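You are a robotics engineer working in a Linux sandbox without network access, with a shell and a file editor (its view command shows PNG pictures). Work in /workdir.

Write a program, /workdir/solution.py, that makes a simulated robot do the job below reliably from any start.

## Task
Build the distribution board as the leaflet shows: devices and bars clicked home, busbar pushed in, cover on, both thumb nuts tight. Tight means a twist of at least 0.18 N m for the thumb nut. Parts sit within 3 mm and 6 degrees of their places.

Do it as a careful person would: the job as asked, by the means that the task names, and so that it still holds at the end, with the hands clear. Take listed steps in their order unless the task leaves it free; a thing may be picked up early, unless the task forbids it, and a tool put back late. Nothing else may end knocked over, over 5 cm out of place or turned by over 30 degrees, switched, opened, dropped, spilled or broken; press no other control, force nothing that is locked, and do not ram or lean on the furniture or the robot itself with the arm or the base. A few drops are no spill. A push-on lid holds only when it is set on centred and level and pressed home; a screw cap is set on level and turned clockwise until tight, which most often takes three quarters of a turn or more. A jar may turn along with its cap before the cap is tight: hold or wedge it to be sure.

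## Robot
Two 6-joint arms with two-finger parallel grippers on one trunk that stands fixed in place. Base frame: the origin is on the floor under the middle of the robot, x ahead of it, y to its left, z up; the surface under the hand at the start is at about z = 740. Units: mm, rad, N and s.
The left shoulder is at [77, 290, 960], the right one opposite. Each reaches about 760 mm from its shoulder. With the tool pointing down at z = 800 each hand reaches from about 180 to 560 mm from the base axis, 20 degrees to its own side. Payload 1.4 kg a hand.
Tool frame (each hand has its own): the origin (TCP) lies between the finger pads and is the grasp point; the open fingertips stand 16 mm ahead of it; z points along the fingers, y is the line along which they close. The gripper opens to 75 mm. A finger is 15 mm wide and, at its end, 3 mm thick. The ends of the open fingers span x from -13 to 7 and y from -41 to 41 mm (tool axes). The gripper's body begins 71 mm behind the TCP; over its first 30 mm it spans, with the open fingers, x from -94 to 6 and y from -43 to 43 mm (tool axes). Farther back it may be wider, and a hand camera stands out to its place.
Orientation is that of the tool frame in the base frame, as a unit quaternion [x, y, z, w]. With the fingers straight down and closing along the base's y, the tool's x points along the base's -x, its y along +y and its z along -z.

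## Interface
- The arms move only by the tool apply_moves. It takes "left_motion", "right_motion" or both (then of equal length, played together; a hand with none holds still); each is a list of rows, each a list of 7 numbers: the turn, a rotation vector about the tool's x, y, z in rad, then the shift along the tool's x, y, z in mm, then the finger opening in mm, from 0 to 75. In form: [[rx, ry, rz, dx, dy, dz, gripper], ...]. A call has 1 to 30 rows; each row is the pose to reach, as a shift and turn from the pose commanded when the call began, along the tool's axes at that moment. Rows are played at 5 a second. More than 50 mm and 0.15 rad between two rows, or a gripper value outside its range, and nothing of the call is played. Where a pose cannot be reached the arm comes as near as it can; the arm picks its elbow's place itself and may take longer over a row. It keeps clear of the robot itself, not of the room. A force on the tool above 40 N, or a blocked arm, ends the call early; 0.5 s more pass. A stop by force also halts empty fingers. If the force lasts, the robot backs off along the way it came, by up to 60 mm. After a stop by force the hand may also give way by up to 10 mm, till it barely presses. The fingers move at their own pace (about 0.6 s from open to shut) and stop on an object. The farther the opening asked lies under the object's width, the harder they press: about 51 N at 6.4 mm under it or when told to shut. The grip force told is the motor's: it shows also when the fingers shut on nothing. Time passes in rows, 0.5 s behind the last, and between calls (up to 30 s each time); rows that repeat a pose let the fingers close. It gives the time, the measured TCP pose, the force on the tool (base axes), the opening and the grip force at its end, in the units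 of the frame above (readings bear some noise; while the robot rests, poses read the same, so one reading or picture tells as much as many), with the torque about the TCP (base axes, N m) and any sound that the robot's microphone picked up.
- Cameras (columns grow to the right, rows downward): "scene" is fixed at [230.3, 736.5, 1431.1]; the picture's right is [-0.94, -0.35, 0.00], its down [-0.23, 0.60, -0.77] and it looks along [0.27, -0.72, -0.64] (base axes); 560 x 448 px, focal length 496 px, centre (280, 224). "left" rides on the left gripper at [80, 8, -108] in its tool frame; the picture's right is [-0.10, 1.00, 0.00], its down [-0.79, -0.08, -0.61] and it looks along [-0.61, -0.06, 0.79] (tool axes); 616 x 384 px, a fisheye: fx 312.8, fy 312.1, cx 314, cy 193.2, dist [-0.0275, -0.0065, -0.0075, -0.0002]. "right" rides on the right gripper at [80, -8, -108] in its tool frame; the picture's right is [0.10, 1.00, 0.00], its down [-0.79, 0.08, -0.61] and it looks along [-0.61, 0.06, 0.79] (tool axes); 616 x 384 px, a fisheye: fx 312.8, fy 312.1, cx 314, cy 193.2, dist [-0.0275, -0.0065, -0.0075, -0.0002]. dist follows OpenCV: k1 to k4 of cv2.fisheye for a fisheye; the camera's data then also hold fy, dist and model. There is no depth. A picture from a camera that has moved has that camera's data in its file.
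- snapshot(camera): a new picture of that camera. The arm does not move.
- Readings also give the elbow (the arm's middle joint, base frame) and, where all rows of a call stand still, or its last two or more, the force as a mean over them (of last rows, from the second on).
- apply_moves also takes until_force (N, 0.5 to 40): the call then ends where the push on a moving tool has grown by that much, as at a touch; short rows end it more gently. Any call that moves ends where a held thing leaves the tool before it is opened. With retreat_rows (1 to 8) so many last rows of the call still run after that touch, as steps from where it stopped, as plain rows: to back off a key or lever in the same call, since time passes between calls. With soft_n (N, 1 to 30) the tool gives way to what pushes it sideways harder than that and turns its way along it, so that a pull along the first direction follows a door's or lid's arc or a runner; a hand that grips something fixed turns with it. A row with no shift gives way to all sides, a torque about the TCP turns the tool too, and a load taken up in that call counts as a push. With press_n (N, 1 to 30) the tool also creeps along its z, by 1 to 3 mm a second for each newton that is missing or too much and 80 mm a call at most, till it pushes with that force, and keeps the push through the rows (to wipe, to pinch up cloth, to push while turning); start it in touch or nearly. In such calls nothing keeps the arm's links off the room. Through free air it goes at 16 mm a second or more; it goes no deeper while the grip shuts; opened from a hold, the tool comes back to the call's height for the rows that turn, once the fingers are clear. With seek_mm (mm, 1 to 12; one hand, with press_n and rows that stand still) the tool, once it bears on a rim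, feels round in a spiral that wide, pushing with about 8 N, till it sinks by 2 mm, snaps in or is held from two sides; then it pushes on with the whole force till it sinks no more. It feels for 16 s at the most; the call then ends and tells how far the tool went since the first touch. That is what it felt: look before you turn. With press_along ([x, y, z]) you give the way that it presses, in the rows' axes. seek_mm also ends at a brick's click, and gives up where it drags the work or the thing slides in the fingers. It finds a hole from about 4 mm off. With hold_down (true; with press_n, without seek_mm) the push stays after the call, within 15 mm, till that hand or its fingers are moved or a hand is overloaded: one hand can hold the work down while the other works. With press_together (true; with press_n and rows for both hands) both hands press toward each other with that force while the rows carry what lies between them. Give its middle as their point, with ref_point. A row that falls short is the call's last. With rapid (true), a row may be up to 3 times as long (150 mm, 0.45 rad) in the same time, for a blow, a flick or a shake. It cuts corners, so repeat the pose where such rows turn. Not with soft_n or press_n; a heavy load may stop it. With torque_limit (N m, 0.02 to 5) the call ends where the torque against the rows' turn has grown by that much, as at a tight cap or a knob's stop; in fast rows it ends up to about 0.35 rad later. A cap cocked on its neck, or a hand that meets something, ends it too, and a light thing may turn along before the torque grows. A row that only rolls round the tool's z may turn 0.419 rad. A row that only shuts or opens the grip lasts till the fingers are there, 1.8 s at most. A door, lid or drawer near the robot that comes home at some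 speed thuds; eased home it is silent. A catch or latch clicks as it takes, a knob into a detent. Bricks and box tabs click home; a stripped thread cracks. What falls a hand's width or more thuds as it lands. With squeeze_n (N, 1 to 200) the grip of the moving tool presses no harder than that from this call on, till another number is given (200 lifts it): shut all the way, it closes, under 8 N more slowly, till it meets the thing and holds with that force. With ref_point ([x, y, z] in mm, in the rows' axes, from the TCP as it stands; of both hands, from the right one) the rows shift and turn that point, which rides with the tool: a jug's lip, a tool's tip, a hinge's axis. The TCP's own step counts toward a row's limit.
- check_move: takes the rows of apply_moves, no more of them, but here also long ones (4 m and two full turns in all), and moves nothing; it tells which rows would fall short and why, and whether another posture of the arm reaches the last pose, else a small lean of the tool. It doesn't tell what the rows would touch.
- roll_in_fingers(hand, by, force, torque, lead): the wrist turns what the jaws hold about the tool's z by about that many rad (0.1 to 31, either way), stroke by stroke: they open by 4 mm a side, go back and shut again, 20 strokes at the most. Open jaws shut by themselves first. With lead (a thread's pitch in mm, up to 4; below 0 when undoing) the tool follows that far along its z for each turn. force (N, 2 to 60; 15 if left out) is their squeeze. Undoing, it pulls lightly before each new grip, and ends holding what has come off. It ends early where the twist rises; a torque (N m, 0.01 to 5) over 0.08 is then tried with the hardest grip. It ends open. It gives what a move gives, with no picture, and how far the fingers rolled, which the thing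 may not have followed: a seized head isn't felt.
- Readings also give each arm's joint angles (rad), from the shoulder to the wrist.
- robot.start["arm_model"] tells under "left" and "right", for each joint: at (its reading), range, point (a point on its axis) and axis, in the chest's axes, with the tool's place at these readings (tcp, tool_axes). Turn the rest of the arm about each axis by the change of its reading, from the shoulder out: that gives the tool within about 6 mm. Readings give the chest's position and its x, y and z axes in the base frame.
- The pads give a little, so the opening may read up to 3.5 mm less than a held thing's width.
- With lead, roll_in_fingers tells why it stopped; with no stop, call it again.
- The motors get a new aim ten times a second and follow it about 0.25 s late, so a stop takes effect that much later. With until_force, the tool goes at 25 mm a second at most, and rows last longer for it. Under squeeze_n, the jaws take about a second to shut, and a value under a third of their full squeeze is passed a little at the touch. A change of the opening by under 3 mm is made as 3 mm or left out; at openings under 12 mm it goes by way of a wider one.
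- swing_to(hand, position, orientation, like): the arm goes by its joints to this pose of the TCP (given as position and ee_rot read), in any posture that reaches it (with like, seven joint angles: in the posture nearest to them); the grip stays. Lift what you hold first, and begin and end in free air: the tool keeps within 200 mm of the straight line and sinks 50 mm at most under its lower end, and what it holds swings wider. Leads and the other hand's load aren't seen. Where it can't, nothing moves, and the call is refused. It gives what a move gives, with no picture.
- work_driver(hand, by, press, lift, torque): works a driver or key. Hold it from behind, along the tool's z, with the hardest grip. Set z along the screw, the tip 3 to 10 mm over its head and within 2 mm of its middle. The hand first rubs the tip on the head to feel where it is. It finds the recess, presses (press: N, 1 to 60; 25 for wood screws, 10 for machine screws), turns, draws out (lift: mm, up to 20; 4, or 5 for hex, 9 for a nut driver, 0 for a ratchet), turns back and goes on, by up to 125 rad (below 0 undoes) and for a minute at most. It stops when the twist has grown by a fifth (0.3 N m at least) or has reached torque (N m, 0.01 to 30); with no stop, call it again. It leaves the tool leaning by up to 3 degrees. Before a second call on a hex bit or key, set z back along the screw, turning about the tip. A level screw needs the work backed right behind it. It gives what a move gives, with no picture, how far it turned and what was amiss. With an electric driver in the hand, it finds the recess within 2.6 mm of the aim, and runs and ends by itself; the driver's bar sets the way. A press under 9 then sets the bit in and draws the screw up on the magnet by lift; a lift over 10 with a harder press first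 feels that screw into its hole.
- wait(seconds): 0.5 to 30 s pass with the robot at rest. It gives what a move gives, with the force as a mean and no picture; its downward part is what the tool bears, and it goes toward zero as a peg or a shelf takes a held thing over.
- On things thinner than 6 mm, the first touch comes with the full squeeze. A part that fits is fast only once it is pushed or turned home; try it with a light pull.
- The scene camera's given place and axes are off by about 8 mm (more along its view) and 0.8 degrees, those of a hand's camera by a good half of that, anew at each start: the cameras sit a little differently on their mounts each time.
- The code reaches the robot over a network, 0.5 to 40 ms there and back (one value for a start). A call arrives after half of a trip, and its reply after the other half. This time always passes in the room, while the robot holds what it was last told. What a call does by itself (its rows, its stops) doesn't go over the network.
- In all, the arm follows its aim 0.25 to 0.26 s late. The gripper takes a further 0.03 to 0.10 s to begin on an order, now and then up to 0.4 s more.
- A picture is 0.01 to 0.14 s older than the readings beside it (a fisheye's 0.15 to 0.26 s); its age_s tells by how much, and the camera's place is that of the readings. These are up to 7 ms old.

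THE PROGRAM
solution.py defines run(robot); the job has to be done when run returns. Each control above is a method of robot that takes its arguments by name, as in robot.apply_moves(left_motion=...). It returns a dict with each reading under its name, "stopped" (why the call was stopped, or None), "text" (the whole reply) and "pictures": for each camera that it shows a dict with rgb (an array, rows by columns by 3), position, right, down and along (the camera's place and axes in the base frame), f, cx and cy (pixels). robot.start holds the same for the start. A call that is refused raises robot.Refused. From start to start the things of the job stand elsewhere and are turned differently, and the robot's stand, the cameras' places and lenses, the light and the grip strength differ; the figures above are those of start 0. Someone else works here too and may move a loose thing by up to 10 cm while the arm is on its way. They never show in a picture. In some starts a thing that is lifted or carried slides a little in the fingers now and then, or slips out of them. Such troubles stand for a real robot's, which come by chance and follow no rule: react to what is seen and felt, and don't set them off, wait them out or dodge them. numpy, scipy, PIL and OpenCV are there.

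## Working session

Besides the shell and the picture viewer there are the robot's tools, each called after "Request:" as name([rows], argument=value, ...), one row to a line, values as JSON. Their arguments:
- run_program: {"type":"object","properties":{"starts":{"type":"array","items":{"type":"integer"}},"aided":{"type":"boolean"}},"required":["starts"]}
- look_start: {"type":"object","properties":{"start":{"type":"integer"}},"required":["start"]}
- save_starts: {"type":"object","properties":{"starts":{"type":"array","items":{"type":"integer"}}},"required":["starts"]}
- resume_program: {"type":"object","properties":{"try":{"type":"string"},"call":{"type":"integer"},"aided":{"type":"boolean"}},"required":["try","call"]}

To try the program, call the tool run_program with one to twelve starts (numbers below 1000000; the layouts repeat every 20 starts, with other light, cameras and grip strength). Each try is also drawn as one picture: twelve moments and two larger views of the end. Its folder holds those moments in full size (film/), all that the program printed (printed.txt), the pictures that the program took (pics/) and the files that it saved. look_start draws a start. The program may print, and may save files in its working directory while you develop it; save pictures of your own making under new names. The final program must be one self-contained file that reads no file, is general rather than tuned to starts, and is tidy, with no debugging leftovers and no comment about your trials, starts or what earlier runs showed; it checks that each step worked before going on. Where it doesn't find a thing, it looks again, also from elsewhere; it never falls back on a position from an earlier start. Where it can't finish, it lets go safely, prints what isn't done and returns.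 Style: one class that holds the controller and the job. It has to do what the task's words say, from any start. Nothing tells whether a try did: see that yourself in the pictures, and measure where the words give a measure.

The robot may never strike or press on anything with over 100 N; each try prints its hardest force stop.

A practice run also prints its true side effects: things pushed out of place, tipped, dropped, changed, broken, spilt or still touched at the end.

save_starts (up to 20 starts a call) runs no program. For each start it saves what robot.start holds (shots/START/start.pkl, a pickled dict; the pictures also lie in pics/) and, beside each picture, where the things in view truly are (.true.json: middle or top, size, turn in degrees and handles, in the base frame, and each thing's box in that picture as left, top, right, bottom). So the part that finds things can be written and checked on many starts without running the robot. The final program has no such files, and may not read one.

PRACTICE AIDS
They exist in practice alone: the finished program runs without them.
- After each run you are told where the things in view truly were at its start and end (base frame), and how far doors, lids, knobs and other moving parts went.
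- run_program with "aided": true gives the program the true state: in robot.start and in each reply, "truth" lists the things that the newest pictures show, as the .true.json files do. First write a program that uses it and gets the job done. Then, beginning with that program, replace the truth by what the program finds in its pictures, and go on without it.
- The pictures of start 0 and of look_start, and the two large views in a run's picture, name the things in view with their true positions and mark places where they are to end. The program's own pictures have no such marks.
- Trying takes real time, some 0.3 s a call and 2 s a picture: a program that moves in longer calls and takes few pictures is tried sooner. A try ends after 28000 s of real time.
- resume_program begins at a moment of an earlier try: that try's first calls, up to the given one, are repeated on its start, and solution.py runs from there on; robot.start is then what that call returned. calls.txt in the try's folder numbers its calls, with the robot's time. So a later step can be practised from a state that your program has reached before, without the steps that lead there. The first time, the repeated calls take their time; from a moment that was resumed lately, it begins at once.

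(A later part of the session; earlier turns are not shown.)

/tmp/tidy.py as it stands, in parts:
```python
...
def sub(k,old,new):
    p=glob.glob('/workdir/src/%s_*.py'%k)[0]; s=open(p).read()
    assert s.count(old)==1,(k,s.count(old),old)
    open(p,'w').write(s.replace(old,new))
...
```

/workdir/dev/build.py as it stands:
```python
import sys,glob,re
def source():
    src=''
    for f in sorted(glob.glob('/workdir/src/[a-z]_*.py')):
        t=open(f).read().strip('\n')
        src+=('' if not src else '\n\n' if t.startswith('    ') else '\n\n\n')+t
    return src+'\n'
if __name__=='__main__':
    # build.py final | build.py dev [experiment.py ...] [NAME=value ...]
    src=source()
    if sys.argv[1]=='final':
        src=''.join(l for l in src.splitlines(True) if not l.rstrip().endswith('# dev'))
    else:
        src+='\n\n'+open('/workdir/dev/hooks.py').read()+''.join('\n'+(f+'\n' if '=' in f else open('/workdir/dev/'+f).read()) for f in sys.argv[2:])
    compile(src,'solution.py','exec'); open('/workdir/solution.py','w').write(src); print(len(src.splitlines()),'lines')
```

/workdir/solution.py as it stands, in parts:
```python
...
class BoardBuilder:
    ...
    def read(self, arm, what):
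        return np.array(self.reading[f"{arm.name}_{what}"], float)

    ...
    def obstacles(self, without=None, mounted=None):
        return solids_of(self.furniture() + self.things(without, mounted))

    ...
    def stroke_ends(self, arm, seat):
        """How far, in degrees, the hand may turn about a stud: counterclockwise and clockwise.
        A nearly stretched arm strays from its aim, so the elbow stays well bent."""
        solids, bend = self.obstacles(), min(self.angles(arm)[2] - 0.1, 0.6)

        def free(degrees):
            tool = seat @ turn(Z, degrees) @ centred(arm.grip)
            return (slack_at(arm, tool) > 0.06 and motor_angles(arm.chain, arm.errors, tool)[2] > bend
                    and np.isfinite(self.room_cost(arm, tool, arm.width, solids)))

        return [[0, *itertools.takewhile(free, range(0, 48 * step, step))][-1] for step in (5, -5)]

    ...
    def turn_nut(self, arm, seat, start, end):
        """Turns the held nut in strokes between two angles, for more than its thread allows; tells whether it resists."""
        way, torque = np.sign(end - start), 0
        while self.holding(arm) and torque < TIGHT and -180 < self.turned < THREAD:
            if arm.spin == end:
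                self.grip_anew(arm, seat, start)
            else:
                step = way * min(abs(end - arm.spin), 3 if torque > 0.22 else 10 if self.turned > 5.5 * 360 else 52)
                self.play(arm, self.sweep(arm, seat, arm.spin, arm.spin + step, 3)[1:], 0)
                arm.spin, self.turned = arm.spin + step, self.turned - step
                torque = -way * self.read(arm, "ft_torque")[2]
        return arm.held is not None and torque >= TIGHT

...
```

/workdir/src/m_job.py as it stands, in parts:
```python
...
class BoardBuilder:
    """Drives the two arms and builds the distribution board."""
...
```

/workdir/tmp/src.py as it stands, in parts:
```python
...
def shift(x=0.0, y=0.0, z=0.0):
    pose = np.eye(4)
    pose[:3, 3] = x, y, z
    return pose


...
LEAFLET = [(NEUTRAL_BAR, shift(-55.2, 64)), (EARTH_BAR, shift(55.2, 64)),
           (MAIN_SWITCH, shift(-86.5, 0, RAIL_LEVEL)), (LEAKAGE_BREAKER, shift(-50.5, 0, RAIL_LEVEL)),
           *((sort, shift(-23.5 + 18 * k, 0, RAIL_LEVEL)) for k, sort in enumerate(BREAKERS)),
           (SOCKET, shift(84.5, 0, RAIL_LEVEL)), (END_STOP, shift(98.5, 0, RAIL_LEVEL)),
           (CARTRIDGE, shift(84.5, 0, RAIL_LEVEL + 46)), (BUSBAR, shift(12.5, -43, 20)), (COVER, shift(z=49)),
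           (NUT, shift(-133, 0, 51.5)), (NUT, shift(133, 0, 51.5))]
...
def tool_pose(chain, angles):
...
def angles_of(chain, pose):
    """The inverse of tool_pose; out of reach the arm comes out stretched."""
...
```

```bash
cd /workdir; cat src/m_job.py; grep CHECKPOINT runs/040_start312/log.txt | tail -40 | head -30; cat /tmp/tidy.py | head -20
```

```text
# ---------------------------------------------------------------- the controller

DOWN = turn(Y, 180)
SKEWS = (0, -12, 12, -24, 24)  # degrees by which closing fingers may turn a part that is hard to reach
STRETCH = 138.0  # how far the aim may lie from the tool before the arm counts as blocked
FLEX = 0.8  # how far the arm bends, unseen by its readings, under a light touch
THREAD = 8 * 360  # more degrees than a thumb nut needs to run down its stud
TIGHT = 0.52  # N m on a thumb nut: what is asked, and what the joints' friction may add to the reading
BOARD_SPOTS = [(500, -50), (480, 200), (480, -280), (360, 0)]  # where the board is sought, one after another
# Where the left hand takes pictures of the table: x, y, heading and lean. The right hand mirrors them.
STATIONS = [(280, 100, 0, 0), (280, 260, 0, 0), (520, 160, 90, 20), (560, 360, 120, 20), (260, 460, 15, 0),
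            (400, 520, -60, 0), (440, 400, -90, 20), (520, 440, -90, 20), (560, 240, -120, 20)]
# How it looks at a place from several sides: the slopes of its line of sight, outward and sideways, and the distance.
LOOKS = [(0.6, 0.05, 350), (1.2, -0.1, 300), (0.65, 0.6, 300), (-0.1, 0.45, 290), (0.25, -0.3, 280), (0.75, -0.7, 280),
         (0, -0.8, 280), (-0.6, -0.2, 280), (-0.45, 0.8, 280), (1.1, 0.8, 300), (0.9, -0.3, 280), (1.5, 0.3, 320)]


def aimed_cameras(target, direction, distance, spins):
    """Camera poses, at several spins, that look along a direction and show a target clear of the shut fingers."""
    ahead = unit(np.asarray(direction, float))
    across = unit(np.cross(ahead, Y if abs(ahead[1]) < 0.9 else X))
    sight = frame(np.c_[across, np.cross(ahead, across), ahead], target - distance * ahead)
    return np.array([sight @ turn(Z, spin) @ turn(X, -19) for spin in spins])


def behind_trunk(eyes, points):
    """Whether the top of the trunk hides points on the table."""
    edge, side, top = SHELF.high
    crossing = eyes + (points - eyes) * (eyes[..., 2:] - top) / np.maximum(eyes[..., 2:] - TABLE_TOP, 1)
    return (eyes[..., 2] > top) & (crossing[..., 0] < edge + 8) & (np.abs(crossing[..., 1]) < side)


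def skewed(tools, degrees):
    """Tool poses turned about the upright through their pads."""
    turned = turn(Z, degrees) @ tools
    turned[..., :3, 3] += ((tools - turned) @ np.r_[PAD, 1])[..., :3]
    return turned


def centred(grip):
    """A grip on a thumb nut, moved to the middle of its rim."""
    return frame(grip[:3, :3], (0, 0, 12)) @ shift(*-PAD)


class BoardBuilder:
    """Drives the two arms and builds the distribution board."""

    def __init__(self, robot):
        self.robot = robot
        self.reading = robot.start
        self.arms = [self.new_arm("right", -1), self.new_arm("left", 1)]
        # Till they have been seen, the board and the leaflet count only as things to keep clear of.
        self.board = shift(*BOARD_SPOTS[0], TABLE_TOP + PLATE) @ turn(Z, -90)
        self.leaflet = (LEAFLET_STAND, shift(665, BOARD_SPOTS[0][1], TABLE_TOP))
        self.outline = None  # of the table
        self.loose, self.lost, self.mounted = [], [], []
        self.unsure = True  # whether parts may lie where none are known
        self.mishaps = []  # arms and tool poses that have failed, which plans shun
        self.clicks = 0
        self.turned = 0  # degrees, of the nut that is being screwed on

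    def new_arm(self, name, side):
        start = self.robot.start
        picture = start["pictures"][name]
        arm = Record(name=name, side=side, errors=np.zeros(len(ERROR_SPREAD)), sightings=[], held=None, grip=np.eye(4),
                     chain=chain_of(start["arm_model"][name], np.array(start["chest position"])), trim=np.zeros(6),
                     opening=min(start[name + "_width"], 75), lens=lens_of(picture), doubt=1.0, spin=0, parked=False)
        arm.aim = self.read_pose(arm)
        axes = np.transpose([picture[key] for key in ("right", "down", "along")])
        arm.mount = inverse(arm.aim) @ frame(axes, picture["position"])
        arm.balls = hand_balls(arm.mount[:3, 3])
        return arm

    # ---- readings

    def note(self, reply):
        self.reading = {**self.reading, **reply}
        sounds = " ".join(line for line in reply["text"].splitlines() if line.startswith("heard"))
        self.clicks += "snap" in sounds or "click" in sounds

    def read(self, arm, what):
        return np.array(self.reading[f"{arm.name}_{what}"], float)

    def read_pose(self, arm):
        return frame(Rotation.from_quat(self.read(arm, "ee_rot")).as_matrix(), self.read(arm, "position"))

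    def slipped(self, arm):
        return arm.held is not None and not -5 < self.read(arm, "width") - arm.width < 2.5

    def angles(self, arm):
        return angles_of(arm.chain, self.read_pose(arm))

    def tool(self, arm):
        return true_pose(arm.chain, arm.errors, self.angles(arm))

    def pose(self, arm):
        """The pose of the held part, or else of the tool."""
        return self.tool(arm) @ inverse(arm.grip)

    def posture(self, arm, pose):
        """The motor angles that give the held part, or else the tool, a pose."""
        return motor_angles(arm.chain, arm.errors, pose @ arm.grip)

    # ---- moving

    def play(self, arm, path, openings=None):
        """Plays rows of motor angles; tells whether they all ran. A hand that has lost its part stays where it is."""
        if self.slipped(arm):
            return False
        lead = self.rows_along(arm, np.linspace(angles_of(arm.chain, arm.aim), path[0], 9), 46)[:-1]
        poses = tool_pose(arm.chain, np.vstack([lead, path]))
        openings = np.broadcast_to(arm.opening if openings is None else openings, len(path))
        openings = np.r_[[arm.opening] * len(lead), openings]
        for first in range(0, len(poses), 24):
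            batch = slice(first, first + 24)
            steps = untwist(inverse(arm.aim) @ poses[batch])
            rows = np.c_[steps[:, 3:], steps[:, :3], openings[batch]].tolist()
            self.note(self.robot.apply_moves(**{arm.name + "_motion": rows}))
            arm.aim, arm.opening = poses[batch][-1], rows[-1][-1]
            self.log_move(arm, rows, None)  # dev
            if self.reading["stopped"] or "out of reach" in self.reading["text"]:
                arm.aim, arm.doubt = self.read_pose(arm), 1.0
                return False
        return True

    def hold(self, arm, rows=1, opening=None):
        return self.play(arm, [angles_of(arm.chain, arm.aim)] * rows, opening)

    def rows_along(self, arm, postures, step):
        """Spaces rows along a list of postures so that the tool goes about a step per row."""
        poses = tool_pose(arm.chain, postures)
        moves = untwist(inverse(poses[:-1]) @ poses[1:])
        effort = np.maximum(np.linalg.norm(moves[:, :3], axis=1), 340 * np.linalg.norm(moves[:, 3:], axis=1)) / step
        total = np.r_[0, np.cumsum(effort + 1e-6)]
        marks = np.linspace(0, total[-1], int(total[-1]) + 2)[1:]
        return np.stack([np.interp(marks, total, column) for column in postures.T], 1)

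    def aim_at(self, arm, angles, step=12.0):
        return self.play(arm, self.rows_along(arm, np.linspace(angles_of(arm.chain, arm.aim), angles, 9), step))

    def glide(self, arm, pose, step=12.0):
        """Moves a short way, keeping the correction that the last settling found."""
        return self.aim_at(arm, self.posture(arm, pose) + arm.trim, step)

    def servo(self, arm, pose):
        """Glides to a pose, corrects the aim for the joints' friction, and returns how far off the pose was."""
        if not self.glide(arm, pose):
            return np.full(3, 99.0)
        arm.trim = np.clip(arm.trim + 0.7 * (self.posture(arm, pose) - self.angles(arm)), -0.04, 0.04)
        self.log("servo", self.pose(arm)[:3, 3] - pose[:3, 3], untwist(inverse(pose) @ self.pose(arm))[3:] * 57.3)  # dev
        return self.pose(arm)[:3, 3] - pose[:3, 3]

    def settle(self, arm, pose, tolerance, tries=6):
        """Moves a short way through free air, as closely as asked."""
        for _ in range(tries):
            miss = np.linalg.norm(self.servo(arm, pose) * (1, 1, 0.6))
            if not tolerance < miss < 50:
                break
        return miss < tolerance + 3

    def bearing(self, arm, pose, force, point=(0, 0, 0)):
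        """The motor angles that aim so far beyond a pose that a point of what is carried exerts a force there."""
        angles = self.posture(arm, pose)
        return angles + aim_beyond(arm.chain, arm.errors, angles, carry(inverse(arm.grip), point), force)

    def push(self, arm, pose, force, point=(0, 0, 0), step=24.0):
        """Bears on something at a pose; tells whether the whole force could be had."""
        angles = self.posture(arm, pose) + arm.trim
        beyond = self.bearing(arm, pose, force, point) + arm.trim - angles
        stretch = apart(*tool_pose(arm.chain, np.array([angles, angles + beyond])))[0]
        beyond *= STRETCH / max(stretch, STRETCH)
        return self.aim_at(arm, limited(arm.chain, angles + beyond, 0.02), step) and stretch < STRETCH

    def furniture(self):
        unknown = [(CLUTTER, np.eye(4))] + [(HEAP, self.board)] * bool(self.lost)
        return [(TABLE, np.eye(4)), (TRUNK, np.eye(4)), self.leaflet] + unknown * self.unsure

    def fixtures(self, mounted=None):
        return [(BOARD, self.board)] + [(part.sort.form, self.board @ part.seat) for part in mounted or self.mounted]

    def things(self, without=None, mounted=None):
        return self.fixtures(mounted) + [(part.sort.form, part.pose) for part in self.loose if part is not without]

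    def obstacles(self, without=None, mounted=None):
        return solids_of(self.furniture() + self.things(without, mounted))

    def fixed_obstacles(self, mounted=None):
        return solids_of(self.furniture() + self.fixtures(mounted))

    def gap(self, arm, angles, solids, balls):
        """The clearance of the arm, with balls that ride on its tool, at some motor angles."""
        return min(clearance(solids, carry_balls(true_pose(arm.chain, arm.errors, angles), balls)),
                   clearance(solids, arm_balls(arm.chain, angles + arm.errors[:6])))

    def riding_balls(self, arm, openings):
        """Balls on the hand, with its fingers at some openings, and on what it holds."""
        if not arm.held:
            return np.vstack([arm.balls] + [finger_balls(round(opening))[::3] for opening in openings])
        points = carry(inverse(arm.grip), arm.held.sort.form.points[::4])
        return np.vstack([arm.balls, finger_balls(arm.width)[::3], np.c_[points, 0 * points[:, 0]]])

    def route(self, arm, goal, opening):
        """Postures that rise, cross over what is in the way and descend, with their clearances, or None."""
        start, solids = angles_of(arm.chain, arm.aim), self.obstacles()
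        balls = [self.riding_balls(arm, openings)
                 for openings in (np.linspace(arm.opening, opening, 4), [arm.opening], [opening])]
        ends = np.array([self.gap(arm, start, solids, balls[1]), self.gap(arm, goal, solids, balls[2])])
        levels = tool_pose(arm.chain, np.array([start, goal]))[:, 2, 3]
        for margin, rise in itertools.product((18, 8, 2.5) if ends[1] > 0 else (), (0, 20, 45, 75, 110, 150, 200, 260)):
            tops = [self.raised(arm, angles, levels.min() + rise - level)
                    for angles, level in zip((start, goal), levels)]
            legs = [self.rows_along(arm, np.linspace(*leg, 21), 14)
                    for leg in (tops, (start, tops[0]), (tops[1], goal))]
            room = []
            for leg, riding, needed in zip(legs, balls, [max(margin, 8), *np.minimum(ends - 2, margin)]):
                room.append(list(itertools.takewhile(lambda gap: gap > needed,
                                                     (self.gap(arm, angles, solids, riding) for angles in leg))))
                if len(room[-1]) < len(leg):
                    break
            else:
                return [legs[1], legs[0], legs[2]], np.concatenate([room[1], room[0], room[2]])
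        self.log("NO ROUTE", ends)  # dev
        return None

    def travel(self, arm, goal, opening=None):
        """Moves to a posture, slowly where it is tight; the fingers move only where they are clear.
        Tells whether the hand got there, with all that it held."""
        if arm.parked and not all(other.parked or self.park(other) for other in self.arms):
            return False
        opening = arm.opening if opening is None else opening
        route = self.route(arm, limited(arm.chain, goal, 0.04), opening)
        if route is None:
            return False
        (rising, crossing, sinking), room = route
        postures = np.vstack([angles_of(arm.chain, arm.aim), rising, crossing, sinking])
        steps = ndimage.minimum_filter1d(np.clip(2.4 * room - 10, 12, 42), 3)
        path = self.rows_along(arm, postures, steps)
        risen, crossed = (np.abs(path - leg[-1]).sum(1).argmin() for leg in (rising, crossing))
        if opening != arm.opening:
            path = np.insert(path, [crossed] * max(0, 4 - crossed + risen), path[crossed], axis=0)
        arm.trim, arm.parked = np.zeros(6), False
        arrived = self.play(arm, path, np.where(np.arange(len(path)) > risen, opening, arm.opening))
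        if arrived:
            self.trust_reading(arm)
        elif "robot's body" in self.reading["text"]:
            self.play(arm, [angles_of(arm.chain, shift(35) @ arm.aim)])
        return (arm.held is None or self.holding(arm)) and arrived

    def trust_reading(self, arm):
        """A stop leaves the commanded pose unknown; it is learnt again from the mean of readings in free air."""
        arm.aim = arm.aim @ twist(arm.doubt * untwist(inverse(arm.aim) @ self.read_pose(arm)))
        arm.doubt /= 1 + arm.doubt

    def raised(self, arm, angles, rise):
        """A posture with the tool higher up, drawn in and turned as far as the joints demand."""
        if rise <= 0:
            return angles
        pose = shift(z=rise) @ tool_pose(arm.chain, angles)
        inward = unit((arm.chain.foot - pose[:3, 3]) * (1, 1, 0))
        for drawn in range(0, 200, 5):
            higher = angles_of(arm.chain, shift(*drawn * inward) @ pose)
            if higher[2] > 0.35:
                break
        return limited(arm.chain, higher, 0.04)

    def park(self, arm):
        rest = motor_angles(arm.chain, arm.errors, shift(250, 470 * arm.side, 980) @ DOWN)
        arm.parked = arm.parked or any(self.travel(arm, rest) for _ in range(3))
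        return arm.parked

    # ---- looking

    def snap(self, arm):
        """Takes a picture with a hand's camera, once the arm has come to rest."""
        for _ in range(3):
            before = self.read_pose(arm)
            if self.hold(arm) and apart(before, self.read_pose(arm))[0] < 1.2:
                break
        reply = self.robot.snapshot(camera=arm.name)
        self.note(reply)
        opening, camera = float(self.read(arm, "width")), self.tool(arm) @ arm.mount
        clear = gripper_mask(arm.lens, arm.mount, opening) & trunk_mask(arm.lens, camera)
        view = Record(arm=arm, lens=arm.lens, opening=opening, angles=self.angles(arm), camera=camera,
                      smooth=balanced(reply["pictures"][arm.name]["rgb"], clear), clear=clear)
        self.log_view(view, reply)  # dev
        return view

    def look_at(self, arm, target, direction, distance):
        """Takes a picture of a point from a direction, at a distance or somewhat more; None if the arm cannot."""
        solids, balls = self.obstacles(), np.vstack([arm.balls, finger_balls(0)[::3]])
        for extra in (0, 50, 100):
            cameras = aimed_cameras(np.asarray(target, float), direction, distance + extra, range(0, 360, 12))
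            postures = motor_angles(arm.chain, arm.errors, cameras @ inverse(arm.mount))
            postures = postures[(slack(arm.chain, postures) > 0.08) & ~behind_trunk(cameras[:, :3, 3], target)]
            for angles in sorted(postures, key=lambda posture: np.abs(posture - self.angles(arm)).max()):
                if self.gap(arm, angles, solids, balls) > 20 and self.travel(arm, angles, 0):
                    return self.snap(arm)
        return None

    def sight_board(self, view, spot):
        """Finds the board in a view of a spot, and refines the arms' calibration with it; tells whether it did."""
        arm, best = view.arm, Record(score=0)
        guesses = [self.board] if arm.sightings else []
        for attempt in range(10):
            if attempt == len(guesses):
                guesses += [view.camera @ turn(axis, degrees) @ inverse(view.camera) @ pose
                            for pose in rough_board_poses(view, spot)
                            for axis, degrees in ((X, 0), (X, 1), (Y, 1), (X, -1), (Y, -1))]
            best = max(best, fit_pose([view], BOARD, guesses[attempt], REACHES), key=lambda fit: fit.score)
            if best.score > 0.55:
                break
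        self.log("board", arm.name, attempt, best.score, best.pose[:3, 3])  # dev
        if best.score < 0.5:
            return False
        spread = np.linalg.inv(best.firm) + np.linalg.inv(firmness(np.eye(4), 0.7, 0.1))
        whiten = np.linalg.cholesky(np.linalg.inv(spread)).T
        arm.sightings.append((view.angles, inverse(view.camera) @ best.pose, whiten))
        self.board = calibrate(self.arms, self.board)
        return True

    def find_mount(self, arm):
        """Finds the camera's place on the hand, from pictures of the open and the shut fingers over the table."""
        for x, y in ((300, 400), (400, 300), (300, 150)):
            views = []
            for opening in (75, 0):
                self.travel(arm, motor_angles(arm.chain, arm.errors, shift(x, y * arm.side, 950) @ DOWN), opening)
                self.hold(arm, 3)
                views.append(self.snap(arm))
                views[-1].clear = np.ones_like(views[-1].clear)
            mount, score = fit_mount(views, arm.mount)
            self.log("mount", arm.name, score, untwist(inverse(arm.mount) @ mount) * [1, 1, 1, 57, 57, 57])  # dev
            if score > 0.4:
                arm.mount = mount
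                break
611.6 CHECKPOINT step 469
655.8 CHECKPOINT step 507
697.9 CHECKPOINT step 545
738.1 CHECKPOINT step 584
781.5 CHECKPOINT step 622
822.9 CHECKPOINT step 662
870.1 CHECKPOINT step 706
902.7 CHECKPOINT step 730
940.1 CHECKPOINT step 765
976.0 CHECKPOINT step 791
1014.6 CHECKPOINT step 827
1059.8 CHECKPOINT step 866
1089.0 CHECKPOINT step 888
1130.6 CHECKPOINT step 926
1155.5 CHECKPOINT step 945
1191.5 CHECKPOINT step 980
1227.1 CHECKPOINT step 1015
1256.7 CHECKPOINT step 1039
1290.1 CHECKPOINT step 1077
1419.9 CHECKPOINT step 1152
1478.6 CHECKPOINT step 1185
1531.1 CHECKPOINT step 1221
1581.9 CHECKPOINT step 1255
1633.4 CHECKPOINT step 1290
1737.0 CHECKPOINT step 1359
1791.2 CHECKPOINT step 1396
1840.1 CHECKPOINT step 1427
1923.7 CHECKPOINT step 1470
1970.3 CHECKPOINT step 1482
2021.9 CHECKPOINT step 1511
import glob
def sub(k,old,new):
    p=glob.glob('/workdir/src/%s_*.py'%k)[0]; s=open(p).read()
    assert s.count(old)==1,(k,s.count(old),old)
    open(p,'w').write(s.replace(old,new))
sub('a','''points=carry(pose, form.points), tangents=form.tangents @ pose[:3, :3].T,
                  source=form.source + (first, 0, 0)) for (form, pose), first in zip(items, firsts)]''','''points=carry(pose, form.points),
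                  tangents=form.tangents @ pose[:3, :3].T, source=form.source + (first, 0, 0))
             for (form, pose), first in zip(items, firsts)]''')
sub('b','''holds=holds, mark=mark, middle=(form.low + form.high) / 2,
                  stances=[shift(z=-carry(stance, form.corners)[..., 2].min()) @ stance for stance in stances],
                  twins=[turn(Z, 360 * k / twins) for k in range(twins)])''','''holds=holds, mark=mark,
                  middle=(form.low + form.high) / 2, twins=[turn(Z, 360 * k / twins) for k in range(twins)],
                  stances=[shift(z=-carry(stance, form.corners)[..., 2].min()) @ stance for stance in stances])''')
sub('b','''z=(34,)), hold(Z, 46, np''','''z=(34,)),
            hold(Z, 46, np''')
sub('b','''z=(59.5, 62)), hold(X, 2 * half_width, z=(56,))]''','''z=(59.5, 62)),
             hold(X, 2 * half_width, z=(56,))]''')
sub('b','''z=(8, 12, 16)), hold(Z, 21.5, (-12, 0, 12), (-5, -3, 3, 5), (10.7,)),
                 hold(Y, 14, z=(11, 15))], [UPRIGHT''','''z=(8, 12, 16)), hold(Y, 14, z=(11, 15)),
```

```bash
cd /workdir; python - <<'E'
exec(open('/tmp/tidy.py').read().split("sub('a'")[0])
sub('q','solids, bend = self.obstacles(), min(','solids, elbow = self.obstacles(), min(')
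sub('q','tool)[2] > bend','tool)[2] > elbow')
sub('q','"""Turns the held nut in strokes between two angles, for more than its thread allows; tells whether it resists."""','"""Turns the held nut in strokes between two angles, as far as a thread goes; tells whether it resists."""')
E
python dev/build.py final; python dev/unused.py; awk 'length>120' solution.py; grep -n "LEAFLET" solution.py; cat src/n_find.py
```

```text
2424 lines
unused function run
unused function __init__
unused arg posture self
unused arg rows_along self
unused arg gap self
unused arg riding_balls self
unused arg raised self
unused arg best_fit self
unused arg before self
223:LEAFLET_STAND = shape(box("white", (0, 150), 212, (0, 330), turn(Y, 25.7)), spacing=500)
332:LEAFLET = [(NEUTRAL_BAR, shift(-55.2, 64)), (EARTH_BAR, shift(55.2, 64)),
338:SORTS = distinct(sort for sort, _ in LEAFLET)
1180:    painted = np.array([form is not LEAFLET_STAND for form, _ in scene] + [False])
1334:        self.leaflet = (LEAFLET_STAND, shift(665, BOARD_SPOTS[0][1], TABLE_TOP))
1614:        sorts = [sort for sort, _ in LEAFLET[len(self.mounted):]]
1621:        return [part for part in self.loose if part.sort is LEAFLET[len(self.mounted)][0]]
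1668:            self.outline, self.leaflet = table_outline(maps), (LEAFLET_STAND, find_leaflet(maps))
1869:        count = [step[1] is seat for step in LEAFLET].index(True)
1870:        return self.mounted + [Record(sort=sort, seat=seat) for sort, seat in LEAFLET[len(self.mounted):count]]
2333:        sort, seat = LEAFLET[len(self.mounted)]
2349:        return next(seat for sort, seat in LEAFLET[len(self.mounted):] if sort is part.sort)
2390:        while len(self.mounted) < len(LEAFLET) and tries < 28:
2419:        for sort, _ in LEAFLET[len(self.mounted):]:
    # ---- finding the parts

    def missing(self):
        """The sorts of the parts that are still needed and whose places are not known."""
        sorts = [sort for sort, _ in LEAFLET[len(self.mounted):]]
        for part in self.loose + [arm.held for arm in self.arms if arm.held]:
            sorts.remove(part.sort)
        return sorts

    def needed(self):
        """The loose parts that would do for the leaflet's next step."""
        return [part for part in self.loose if part.sort is LEAFLET[len(self.mounted)][0]]

    def lose(self, part):
        self.loose = [other for other in self.loose if other is not part]
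        self.lost.append(part)
        self.unsure = True

    def readiest_arms(self):
        return sorted(self.arms, key=lambda arm: arm.parked)

    def survey(self, arm, variant=0):
        """Takes pictures of an arm's half of the table from all sides; each variant does so from other places."""
        for x, y, heading, lean in STATIONS:
            tool = (shift(x, y * arm.side, TABLE_TOP + 200) @ turn(Z, heading * arm.side + (0, 35, -35)[variant])
                    @ turn(Y, lean) @ DOWN)
            if self.travel(arm, motor_angles(arm.chain, arm.errors, tool), 0):
                yield self.snap(arm)

    def circle(self, arms, spot, count, nearness=1.0):
        """Takes some pictures of a spot on the table from several sides."""
        target = np.array([*spot[:2], TABLE_TOP + PLATE])
        headings = [(arm, unit((target - arm.chain.foot) * (1, 1, 0))) for arm in arms]
        views = (self.look_at(arm, target, x * outward + y * arm.side * np.cross(Z, outward) - Z, nearness * distance)
                 for arm, outward in headings for x, y, distance in LOOKS)
        return itertools.islice(filter(None, views), count)

    def confirm(self, part):
        """Looks at the places where a part's mark may be, till it is clear which way round the part lies."""
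        marks = [part.pose @ flip @ part.sort.mark.pose for flip in part.sort.mark.flips] if part.sort.mark else []
        for swing, mark in itertools.product((0, 50, -50), marks):
            margin = identify(part, [part.sort], self.things(without=part))
            self.log("confirm", part.sort.name, margin)  # dev
            if margin > 0.45:
                break
            direction = carry(turn(Z, swing), -mark[:3, 2]) - Z
            for arm in self.readiest_arms() if mark[2, 2] > -0.5 else ():
                view = self.look_at(arm, mark[:3, 3], direction, 220)
                if view:
                    part.sights.append((view, self.refit(part, view).pose))
                    break

    def search(self, views, places):
        """Checks the known parts that some views show, and looks for the missing ones: those that rest on the table
        wherever the views reach, and those that lie any other way near some poses."""
        for view in views:
            view.camera = true_pose(view.arm.chain, view.arm.errors, view.angles) @ view.arm.mount
        maps = np.array([paint_maps(views, layer) for layer in range(12)])
        if self.outline is None:
            self.outline, self.leaflet = table_outline(maps), (LEAFLET_STAND, find_leaflet(maps))
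        for part in self.loose:
            shown = len(views_of(views, middle_of(part), 3)) == 3
            if shown and credit(examine(part, views, self.things(without=part))) < 0.33:
                self.log("GONE", part.sort.name, middle_of(part))  # dev
                self.lose(part)
        count = len(self.loose)
        self.loose += detect(views, maps, self.outline, self.missing(), [self.leaflet] + self.things())
        for place in places:
            if self.missing() and len(views_of(views, place[:3, 3] * (1, 1, 0) + TABLE_TOP * Z, 3)) == 3:
                fallen = detect_fallen(views, self.missing(), place, [self.leaflet] + self.things(), self.outline)
                self.log("HUNT", place[:3, 3], fallen is not None)  # dev
                self.loose += [fallen] if fallen else []
        self.lost = [part for part in self.lost if part.sort in self.missing()]
        self.unsure = bool(self.missing())
        for part in self.loose[count:]:
            self.confirm(part)
            part.sights, part.cleared = [], False
            self.log("FOUND", part.sort.name, middle_of(part), part.pose[2, :3], part.edges, part.colours)  # dev

    def look_closer(self, views, visited):
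        """While parts are missing, adds pictures of places where something unknown seems to lie, and searches there."""
        for _ in range(3):
            spots = odd_spots(views, [self.leaflet] + self.things(), self.outline) if self.missing() else ()
            spot = next((spot for spot in spots if all(np.linalg.norm(spot - other) > 40 for other in visited)), None)
            if spot is None:
                break
            self.log("ODD", spot)  # dev
            visited.append(spot)
            views += self.circle(sorted(self.arms, key=lambda arm: -arm.side * spot[1]), spot, 5, 0.8)
            self.search(views, [shift(*spot)])

    def find_board(self, arm):
        """Looks for the board till enough views show it to calibrate an arm; gives these views, or none at all."""
        views = []
        for spot in BOARD_SPOTS:
            spot = self.board[:2, 3] if any(other.sightings for other in self.arms) else spot
            views += [view for view in self.circle([arm], spot, 6 + 2 * len(views)) if self.sight_board(view, spot)]
            if len(views) >= 4:
                return views
        return []

    def look_round(self):
        """Calibrates both arms on the board, and finds the parts; tells whether the board was found."""
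        views = []
        for arm in self.arms:
            self.park(arm)
        for arm in self.arms:
            self.find_mount(arm)
            sightings = self.find_board(arm)
            if not sightings:
                return False
            views += [*sightings, *self.survey(arm)]
        self.log("SURVEYED")  # dev
        self.search(views, [])
        self.look_closer(views, [])
        return True

    def find_missing(self):
        """Looks for a lost part, first where it was and then all over; one that is needed now is sought the longest."""
        views, visited, arms = [], [], self.readiest_arms()
        rounds = [self.circle(arms, middle_of(part), 6, 0.8) for part in self.lost[-1:]]
        rounds += [itertools.chain(self.circle([arm], self.board[:3, 3], 4), self.survey(arm, variant))
                   for variant in range(3) for arm in arms]
        for number, pictures in enumerate(rounds):
            if self.unsure and number < 3 or not self.needed():
                self.log("SEARCH", number, [sort.name for sort in self.missing()])  # dev
                views += pictures
                if views:
                    self.search(views, [part.pose @ shift(*part.sort.middle) for part in reversed(self.lost)])
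                    self.look_closer(views, visited)
        self.unsure = False
```

```bash
cd /workdir; cat > dev/jam.py <<'E'
LEAFLET[:]=LEAFLET[-3:]+LEAFLET[:-3]
BoardBuilder.part_to_clear=lambda s:None
_cp=BoardBuilder.checkpoint
def _cp2(self,tag,**k):
    if len(self.mounted)>=3: raise ValueError('test over')
    _cp(self,tag,**k)
BoardBuilder.checkpoint=_cp2
_F=dict(one=True,all=True,jam=True,off=0)
_ga=BoardBuilder.grip_anew; _play=BoardBuilder.play; _read=BoardBuilder.read
def _grip_anew(self,arm,seat,start):
    if len(self.mounted)==1 and _F['one'] and self.turned>200: _F['one']=False; _F['off']=1; self.log('DROP force one miss')
    elif len(self.mounted)==1 and _F['all'] and self.turned>700: _F['all']=False; _F['off']=4; self.log('DROP force all miss')
    _ga(self,arm,seat,start); _F['off']=0
def _play2(self,arm,path,openings=None):
    if _F['off']>0:
        _F['off']-=1
        path=list(path)
        for k in range(len(path)-6,len(path)):
            path[k]=angles_of(arm.chain,tool_pose(arm.chain,np.array(path[k]))@shift(x=17))
    return _play(self,arm,path,openings)
def _read2(self,arm,what):
    v=_read(self,arm,what)
    if what=='ft_torque' and _F['jam'] and len(self.mounted)==2 and self.turned>300:
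        import sys
        if sys._getframe(1).f_code.co_name=='turn_nut':
            _F['jam']=False; self.log('DROP fake jam'); return v+(0,0,1)
    return v
BoardBuilder.grip_anew=_grip_anew; BoardBuilder.play=_play2; BoardBuilder.read=_read2
E
python dev/build.py dev jam.py LIMIT=1100
```

```text
2541 lines
```

Request:
run_program(starts=[312,0,11,5], aided=true)

```text
start 312: the program ran to its end; ended at 852 s after 502 calls; force stops 0; side effects: none; picture: runs/044_start312/film.png
truly, at the start (base frame, mm): comb busbar middle [638.0, -38.0, 747.0], turned -99.0 degrees; board cover middle [619.0, -477.0, 751.0], turned -13.0 degrees; main switch middle [670.0, 149.0, 758.0], turned -36.0 degrees; earth leakage breaker middle [548.0, 127.0, 777.0], turned -85.0 degrees; circuit breaker middle [441.0, 268.0, 777.0], turned -82.0 degrees; circuit breaker middle [495.0, 73.0, 777.0], turned -96.0 degrees; circuit breaker middle [451.0, 127.0, 777.0], turned -97.0 degrees; circuit breaker middle [347.0, 188.0, 777.0], turned -92.0 degrees; circuit breaker middle [439.0, 186.0, 777.0], turned -60.0 degrees; circuit breaker middle [630.0, 63.0, 777.0], turned -76.0 degrees; arrester socket middle [366.0, -186.0, 749.0], turned 108.0 degrees; end stop middle [634.0, -284.0, 745.0], turned 118.0 degrees; arrester cartridge middle [363.0, -98.0, 747.0], turned 3.0 degrees; neutral bar middle [626.0, -196.0, 747.0], turned 59.0 degrees; earth bar middle [302.0, -46.0, 747.0], turned -173.0 degrees; thumb nut middle [568.0, -334.0, 746.0], turned 52.0 degrees
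truly, at the end (base frame, mm): comb busbar middle [638.0, -38.0, 747.0], turned -99.0 degrees; board cover middle [495.0, -131.0, 809.0], turned -90.0 degrees; main switch middle [670.0, 149.0, 758.0], turned -36.0 degrees; earth leakage breaker middle [548.0, 127.0, 777.0], turned -85.0 degrees; circuit breaker middle [441.0, 268.0, 777.0], turned -82.0 degrees; circuit breaker middle [495.0, 73.0, 777.0], turned -96.0 degrees; circuit breaker middle [451.0, 127.0, 777.0], turned -97.0 degrees; circuit breaker middle [347.0, 188.0, 777.0], turned -92.0 degrees; circuit breaker middle [439.0, 186.0, 777.0], turned -60.0 degrees; circuit breaker middle [630.0, 63.0, 777.0], turned -76.0 degrees; arrester socket middle [366.0, -186.0, 749.0], turned 108.0 degrees; end stop middle [634.0, -284.0, 745.0], turned 118.0 degrees; arrester cartridge middle [363.0, -98.0, 747.0], turned 3.0 degrees; neutral bar middle [626.0, -196.0, 747.0], turned 59.0 degrees; earth bar middle [302.0, -46.0, 747.0], turned -173.0 degrees; thumb nut middle [495.0, -262.0, 807.0], turned -129.0 degrees
Traceback (most recent call last):
  File "solution.py", line 2451, in work
    self.build()
    ~~~~~~~~~~^^
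  File "solution.py", line 2431, in build
    self.checkpoint("step")  # dev
    ~~~~~~~~~~~~~~~^^^^^^^^
  File "solution.py", line 2516, in _cp2
    if len(self.mounted)>=3: raise ValueError('test over')
                             ^^^^^^^^^^^^^^^^^^^^^^^^^^^^^
ValueError: test over
Stopped: test over
Not done: neutral bar
Not done: earth bar
Not done: main switch
Not done: earth leakage breaker
Not done: yellow breaker
Not done: blue breaker
Not done: green breaker
Not done: blue breaker
Not done: black breaker
Not done: green breaker
Not done: arrester socket
Not done: end stop
Not done: arrester cartridge
Not done: busbar

start 0: the program ran to its end; ended at 863 s after 523 calls; force stops 0; side effects: none; picture: runs/044_start0/film.png
truly, at the start (base frame, mm): comb busbar middle [634.0, -9.0, 747.0], turned -99.0 degrees; board cover middle [593.0, -426.0, 751.0], turned 4.0 degrees; main switch middle [457.0, 382.0, 758.0], turned 11.0 degrees; earth leakage breaker middle [328.0, -39.0, 758.0], turned 179.0 degrees; circuit breaker middle [635.0, 300.0, 777.0], turned -114.0 degrees; circuit breaker middle [533.0, 124.0, 777.0], turned -89.0 degrees; circuit breaker middle [350.0, 192.0, 777.0], turned -97.0 degrees; circuit breaker middle [389.0, 286.0, 777.0], turned -90.0 degrees; circuit breaker middle [349.0, 122.0, 777.0], turned -84.0 degrees; circuit breaker middle [495.0, 176.0, 777.0], turned -61.0 degrees; arrester socket middle [341.0, -409.0, 749.0], turned 178.0 degrees; end stop middle [242.0, -192.0, 745.0], turned -166.0 degrees; arrester cartridge middle [332.0, -146.0, 747.0], turned -19.0 degrees; neutral bar middle [546.0, -283.0, 747.0], turned -140.0 degrees; earth bar middle [624.0, 142.0, 747.0], turned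 73.0 degrees; thumb nut middle [386.0, -252.0, 746.0], turned -71.0 degrees
truly, at the end (base frame, mm): comb busbar middle [634.0, -9.0, 747.0], turned -99.0 degrees; board cover middle [494.0, -79.0, 809.0], turned -90.0 degrees; main switch middle [457.0, 382.0, 758.0], turned 11.0 degrees; earth leakage breaker middle [328.0, -39.0, 758.0], turned 179.0 degrees; circuit breaker middle [635.0, 300.0, 777.0], turned -114.0 degrees; circuit breaker middle [533.0, 124.0, 777.0], turned -89.0 degrees; circuit breaker middle [350.0, 192.0, 777.0], turned -97.0 degrees; circuit breaker middle [389.0, 286.0, 777.0], turned -90.0 degrees; circuit breaker middle [349.0, 122.0, 777.0], turned -84.0 degrees; circuit breaker middle [495.0, 176.0, 777.0], turned -61.0 degrees; arrester socket middle [341.0, -409.0, 749.0], turned 178.0 degrees; end stop middle [242.0, -192.0, 745.0], turned -166.0 degrees; arrester cartridge middle [332.0, -146.0, 747.0], turned -19.0 degrees; neutral bar middle [546.0, -283.0, 747.0], turned -140.0 degrees; earth bar middle [624.0, 142.0, 747.0], turned 73.0 degrees; thumb nut middle [495.0, 52.0, 807.0], turned 67.0 degrees
Traceback (most recent call last):
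  File "solution.py", line 2451, in work
    self.build()
    ~~~~~~~~~~^^
  File "solution.py", line 2431, in build
    self.checkpoint("step")  # dev
    ~~~~~~~~~~~~~~~^^^^^^^^
  File "solution.py", line 2516, in _cp2
    if len(self.mounted)>=3: raise ValueError('test over')
                             ^^^^^^^^^^^^^^^^^^^^^^^^^^^^^
ValueError: test over
Stopped: test over
Not done: neutral bar
Not done: earth bar
Not done: main switch
Not done: earth leakage breaker
Not done: yellow breaker
Not done: blue breaker
Not done: green breaker
Not done: blue breaker
Not done: black breaker
Not done: green breaker
Not done: arrester socket
Not done: end stop
Not done: arrester cartridge
Not done: busbar

start 11: the program ran to its end; ended at 866 s after 508 calls; force stops 0; side effects: none; picture: runs/044_start11/film.png
truly, at the start (base frame, mm): comb busbar middle [661.0, -84.0, 747.0], turned 91.0 degrees; board cover middle [656.0, -487.0, 751.0], turned 0.0 degrees; main switch middle [533.0, 364.0, 758.0], turned 118.0 degrees; earth leakage breaker middle [709.0, 340.0, 758.0], turned -179.0 degrees; circuit breaker middle [627.0, 269.0, 777.0], turned -92.0 degrees; circuit breaker middle [604.0, 161.0, 777.0], turned -82.0 degrees; circuit breaker middle [480.0, 153.0, 777.0], turned -99.0 degrees; circuit breaker middle [369.0, 209.0, 777.0], turned -91.0 degrees; circuit breaker middle [473.0, 219.0, 777.0], turned -93.0 degrees; circuit breaker middle [529.0, 278.0, 777.0], turned -104.0 degrees; arrester socket middle [418.0, -82.0, 749.0], turned -168.0 degrees; end stop middle [385.0, 62.0, 745.0], turned 62.0 degrees; arrester cartridge middle [456.0, -323.0, 747.0], turned 5.0 degrees; neutral bar middle [629.0, -267.0, 747.0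], turned -156.0 degrees; earth bar middle [292.0, 120.0, 747.0], turned -91.0 degrees; thumb nut middle [347.0, -200.0, 746.0], turned 179.0 degrees
truly, at the end (base frame, mm): comb busbar middle [661.0, -84.0, 747.0], turned 91.0 degrees; board cover middle [546.0, -81.0, 809.0], turned -90.0 degrees; main switch middle [533.0, 364.0, 758.0], turned 118.0 degrees; earth leakage breaker middle [709.0, 340.0, 758.0], turned -179.0 degrees; circuit breaker middle [627.0, 269.0, 777.0], turned -92.0 degrees; circuit breaker middle [604.0, 161.0, 777.0], turned -82.0 degrees; circuit breaker middle [480.0, 153.0, 777.0], turned -99.0 degrees; circuit breaker middle [369.0, 209.0, 777.0], turned -91.0 degrees; circuit breaker middle [473.0, 219.0, 777.0], turned -93.0 degrees; circuit breaker middle [529.0, 278.0, 777.0], turned -104.0 degrees; arrester socket middle [418.0, -82.0, 749.0], turned -168.0 degrees; end stop middle [385.0, 62.0, 745.0], turned 62.0 degrees; arrester cartridge middle [456.0, -323.0, 747.0], turned 5.0 degrees; neutral bar middle [629.0, -267.0, 747.0], turned -156.0 degrees; earth bar middle [292.0, 120.0, 747.0], turned -91.0 degrees; thumb nut middle [545.0, 52.0, 807.0], turned 146.0 degrees
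Traceback (most recent call last):
  File "solution.py", line 2451, in work
    self.build()
    ~~~~~~~~~~^^
  File "solution.py", line 2431, in build
    self.checkpoint("step")  # dev
    ~~~~~~~~~~~~~~~^^^^^^^^
  File "solution.py", line 2516, in _cp2
    if len(self.mounted)>=3: raise ValueError('test over')
                             ^^^^^^^^^^^^^^^^^^^^^^^^^^^^^
ValueError: test over
Stopped: test over
Not done: neutral bar
Not done: earth bar
Not done: main switch
Not done: earth leakage breaker
Not done: yellow breaker
Not done: blue breaker
Not done: green breaker
Not done: blue breaker
Not done: black breaker
Not done: green breaker
Not done: arrester socket
Not done: end stop
Not done: arrester cartridge
Not done: busbar

start 5: the program ran to its end; ended at 938 s after 616 calls; force stops 0; side effects: none; picture: runs/044_start5/film.png
truly, at the start (base frame, mm): comb busbar middle [330.0, -195.0, 747.0], turned -178.0 degrees; board cover middle [550.0, -487.0, 751.0], turned -169.0 degrees; main switch middle [263.0, 238.0, 758.0], turned -148.0 degrees; earth leakage breaker middle [334.0, 378.0, 758.0], turned 95.0 degrees; circuit breaker middle [541.0, 323.0, 777.0], turned -67.0 degrees; circuit breaker middle [496.0, 123.0, 777.0], turned -105.0 degrees; circuit breaker middle [376.0, 164.0, 777.0], turned -58.0 degrees; circuit breaker middle [518.0, 191.0, 777.0], turned -84.0 degrees; circuit breaker middle [437.0, 237.0, 777.0], turned -105.0 degrees; circuit breaker middle [621.0, 207.0, 777.0], turned -88.0 degrees; arrester socket middle [716.0, -308.0, 749.0], turned 174.0 degrees; end stop middle [313.0, -378.0, 745.0], turned -116.0 degrees; arrester cartridge middle [321.0, -85.0, 747.0], turned 64.0 degrees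; neutral bar middle [633.0, 107.0, 747.0], turned 93.0 degrees; earth bar middle [627.0, 283.0, 747.0], turned 86.0 degrees; thumb nut middle [633.0, -180.0, 746.0], turned -66.0 degrees
truly, at the end (base frame, mm): comb busbar middle [330.0, -195.0, 747.0], turned -178.0 degrees; board cover middle [494.0, -79.0, 809.0], turned -90.0 degrees; main switch middle [263.0, 238.0, 758.0], turned -148.0 degrees; earth leakage breaker middle [334.0, 378.0, 758.0], turned 95.0 degrees; circuit breaker middle [541.0, 323.0, 777.0], turned -67.0 degrees; circuit breaker middle [496.0, 123.0, 777.0], turned -105.0 degrees; circuit breaker middle [376.0, 164.0, 777.0], turned -58.0 degrees; circuit breaker middle [518.0, 191.0, 777.0], turned -84.0 degrees; circuit breaker middle [437.0, 237.0, 777.0], turned -105.0 degrees; circuit breaker middle [621.0, 207.0, 777.0], turned -88.0 degrees; arrester socket middle [716.0, -308.0, 749.0], turned 174.0 degrees; end stop middle [313.0, -378.0, 745.0], turned -116.0 degrees; arrester cartridge middle [321.0, -85.0, 747.0], turned 64.0 degrees; neutral bar middle [633.0, 107.0, 747.0], turned 93.0 degrees; earth bar middle [627.0, 283.0, 747.0], turned 86.0 degrees; thumb nut middle [495.0, -212.0, 807.0], turned -111.0 degrees
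Traceback (most recent call last):
  File "solution.py", line 2451, in work
    self.build()
    ~~~~~~~~~~^^
  File "solution.py", line 2431, in build
    self.checkpoint("step")  # dev
    ~~~~~~~~~~~~~~~^^^^^^^^
  File "solution.py", line 2516, in _cp2
    if len(self.mounted)>=3: raise ValueError('test over')
                             ^^^^^^^^^^^^^^^^^^^^^^^^^^^^^
ValueError: test over
Stopped: test over
Not done: neutral bar
Not done: earth bar
Not done: main switch
Not done: earth leakage breaker
Not done: yellow breaker
Not done: blue breaker
Not done: green breaker
Not done: blue breaker
Not done: black breaker
Not done: green breaker
Not done: arrester socket
Not done: end stop
Not done: arrester cartridge
Not done: busbar
```

```bash
cd /workdir; for r in 312 0 11 5; do echo == $r; grep -E "DROP|NUT MISSED|RESUME|LOST|FOUND thumb|CHECKPOINT|NUT ends|NUT top|PLAN thumb|SEARCH|REPLAN|BLOCKED|GONE" runs/044_start$r/log.txt | cut -c1-150; python - <<E
import re
L=[l for l in open('runs/044_start$r/log.txt') if 'NUT step' in l or 'CHECKPOINT' in l]
for a,b in zip(L,L[1:]):
    if 'NUT step' in a and 'CHECKPOINT' in b: print('   last',a.strip())
E
done; ls runs/044_start0 | head -30
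```

```text
== 312
171.4 FOUND thumb nut [ 585.29 -314.98  746.25] [0. 0. 1.] 0.66 0.71
171.4 FOUND thumb nut [ 480.42 -289.37  746.25] [0. 0. 1.] 0.68 0.66
171.4 CHECKPOINT step 121
200.5 CHECKPOINT step 145
232.9 CHECKPOINT step 182
232.9 PLAN thumb nut right 20.42 w 25.30 lean 30.00 30.00 skew 0 at [ 480. -289.  746.] seat real 221 cpu 48
266.5 NUT top 12.06 [0.88 0.54]
272.0 NUT ends 40 -50
292.5 DROP force one miss
348.4 DROP force all miss
516.0 CHECKPOINT step 313
516.0 PLAN thumb nut right 11.06 w 25.30 lean 15.00 15.00 skew 0 at [ 585. -315.  746.] seat real 430 cpu 53
541.0 NUT top 13.04 [-0.34 -0.01]
565.7 NUT ends 115 -110
587.9 DROP fake jam
638.0 NUT top 10.98 [1.63 0.04]
643.6 NUT ends 115 -110
   last 512.8 NUT step 2208 -48 [-0.63  1.1   1.06  3.11] 0.62 23.1
== 0
169.0 FOUND thumb nut [ 384.78 -252.38  746.25] [0. 0. 1.] 0.68 0.71
169.0 FOUND thumb nut [ 648.55 -294.04  746.25] [0. 0. 1.] 0.66 0.71
169.0 CHECKPOINT step 122
183.9 CHECKPOINT step 130
183.9 SEARCH 0 ['cover']
248.8 CHECKPOINT step 186
248.8 PLAN thumb nut right 18.939672 w 25.30 lean 0.00 0.00 skew 0 at [ 385. -252.  746.] [ 280. -100.  740.] real 239 cpu 56
275.2 CHECKPOINT step 204
275.2 PLAN thumb nut left 10.90 w 25.30 lean 15.00 15.00 skew 0 at [280. -99. 746.] seat real 260 cpu 61
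306.2 NUT top 12.59 [-0.05  0.09]
314.1 NUT ends 80 -100
333.2 DROP force one miss
379.8 DROP force all miss
388.3 NUT MISSED 0
518.4 CHECKPOINT step 331
518.4 PLAN thumb nut right 16.87 w 25.30 lean 30.00 30.00 skew 0 at [ 649. -294.  746.] seat real 426 cpu 66
550.1 NUT top 12.02 [0.99 0.03]
556.1 NUT ends 60 -120
587.4 DROP fake jam
651.2 NUT top 13.56 [-1.4  -0.04]
658.7 NUT ends 60 -120
   last 515.3 NUT step 2181 -66 [-0.18  1.41  0.7   2.58] 0.52 23.2
== 11
168.6 FOUND thumb nut [ 432.22 -184.35  746.25] [0. 0. 1.] 0.61 0.81
168.6 FOUND thumb nut [ 349.45 -205.47  746.25] [0. 0. 1.] 0.65 0.79
168.6 CHECKPOINT step 122
188.5 CHECKPOINT step 131
188.5 SEARCH 0 ['cover']
251.0 CHECKPOINT step 189
251.0 PLAN thumb nut left 22.76 w 25.30 lean 35.00 35.00 skew 0 at [ 349. -205.  746.] seat real 243 cpu 56
288.9 NUT top 13.44 [-0.6  1.1]
295.0 NUT ends 35 -55
316.5 DROP force one miss
371.9 DROP force all miss
541.8 CHECKPOINT step 326
541.8 PLAN thumb nut right 10.14 w 25.30 lean 10.00 10.00 skew 0 at [ 432. -184.  746.] seat real 472 cpu 61
570.6 NUT top 12.35 [-0.01  0.28]
580.9 NUT ends 60 -165
602.7 DROP fake jam
654.9 NUT top 9.69 [-0.18  2.57]
665.4 NUT ends 60 -165
   last 538.4 NUT step 2238 12 [ 1.03 -0.4   1.03  4.08] 0.69 23.1
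== 5
171.8 FOUND thumb nut [ 620.71 -195.57  746.25] [0. 0. 1.] 0.59 0.66
171.8 FOUND thumb nut [ 513.94 -316.3   746.25] [0. 0. 1.] 0.63 0.66
171.8 CHECKPOINT step 126
206.0 CHECKPOINT step 163
206.0 PLAN thumb nut right 18.986166 w 25.30 lean 0.00 0.00 skew 0 at [ 514. -316.  746.] [280.  20. 740.] real 204 cpu 45
239.8 CHECKPOINT step 183
239.8 PLAN thumb nut left 10.93 w 25.30 lean 15.00 15.00 skew 0 at [278.  21. 746.] seat real 228 cpu 50
272.0 NUT top 14.12 [1.24 0.72]
279.8 NUT ends 60 -75
295.4 DROP force one miss
345.0 DROP force all miss
498.2 CHECKPOINT step 326
498.2 PLAN thumb nut right 13.46 w 25.30 lean 20.00 20.00 skew 0 at [ 621. -196.  746.] seat real 430 cpu 55
509.3 REPLAN
509.3 CHECKPOINT step 331
509.3 PLAN thumb nut right 13.76 w 25.30 lean 25.00 25.00 skew 0 at [ 626. -195.  746.] seat real 439 cpu 59
535.4 NUT top 16.77 [2.27 4.35]
574.9 NUT top 12.76 [0.04 0.07]
599.8 NUT ends 90 -90
629.6 DROP fake jam
691.1 NUT top 12.77 [0.04 0.09]
698.7 NUT ends 90 -90
   last 495.0 NUT step 2207 -47 [-2.2   0.74  0.74  3.66] 0.66 23.1
calls.txt
cp0122.pkl
cp0130.pkl
cp0186.pkl
cp0204.pkl
cp0331.pkl
film
film.png
log.txt
pics
printed.txt
solution.py
v000.pkl
v001.pkl
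v002.pkl
v003.pkl
v004.pkl
v005.pkl
v006.pkl
v007.pkl
v008.pkl
v009.pkl
v010.pkl
v011.pkl
v012.pkl
v013.pkl
v014.pkl
v015.pkl
v016.pkl
v017.pkl
```

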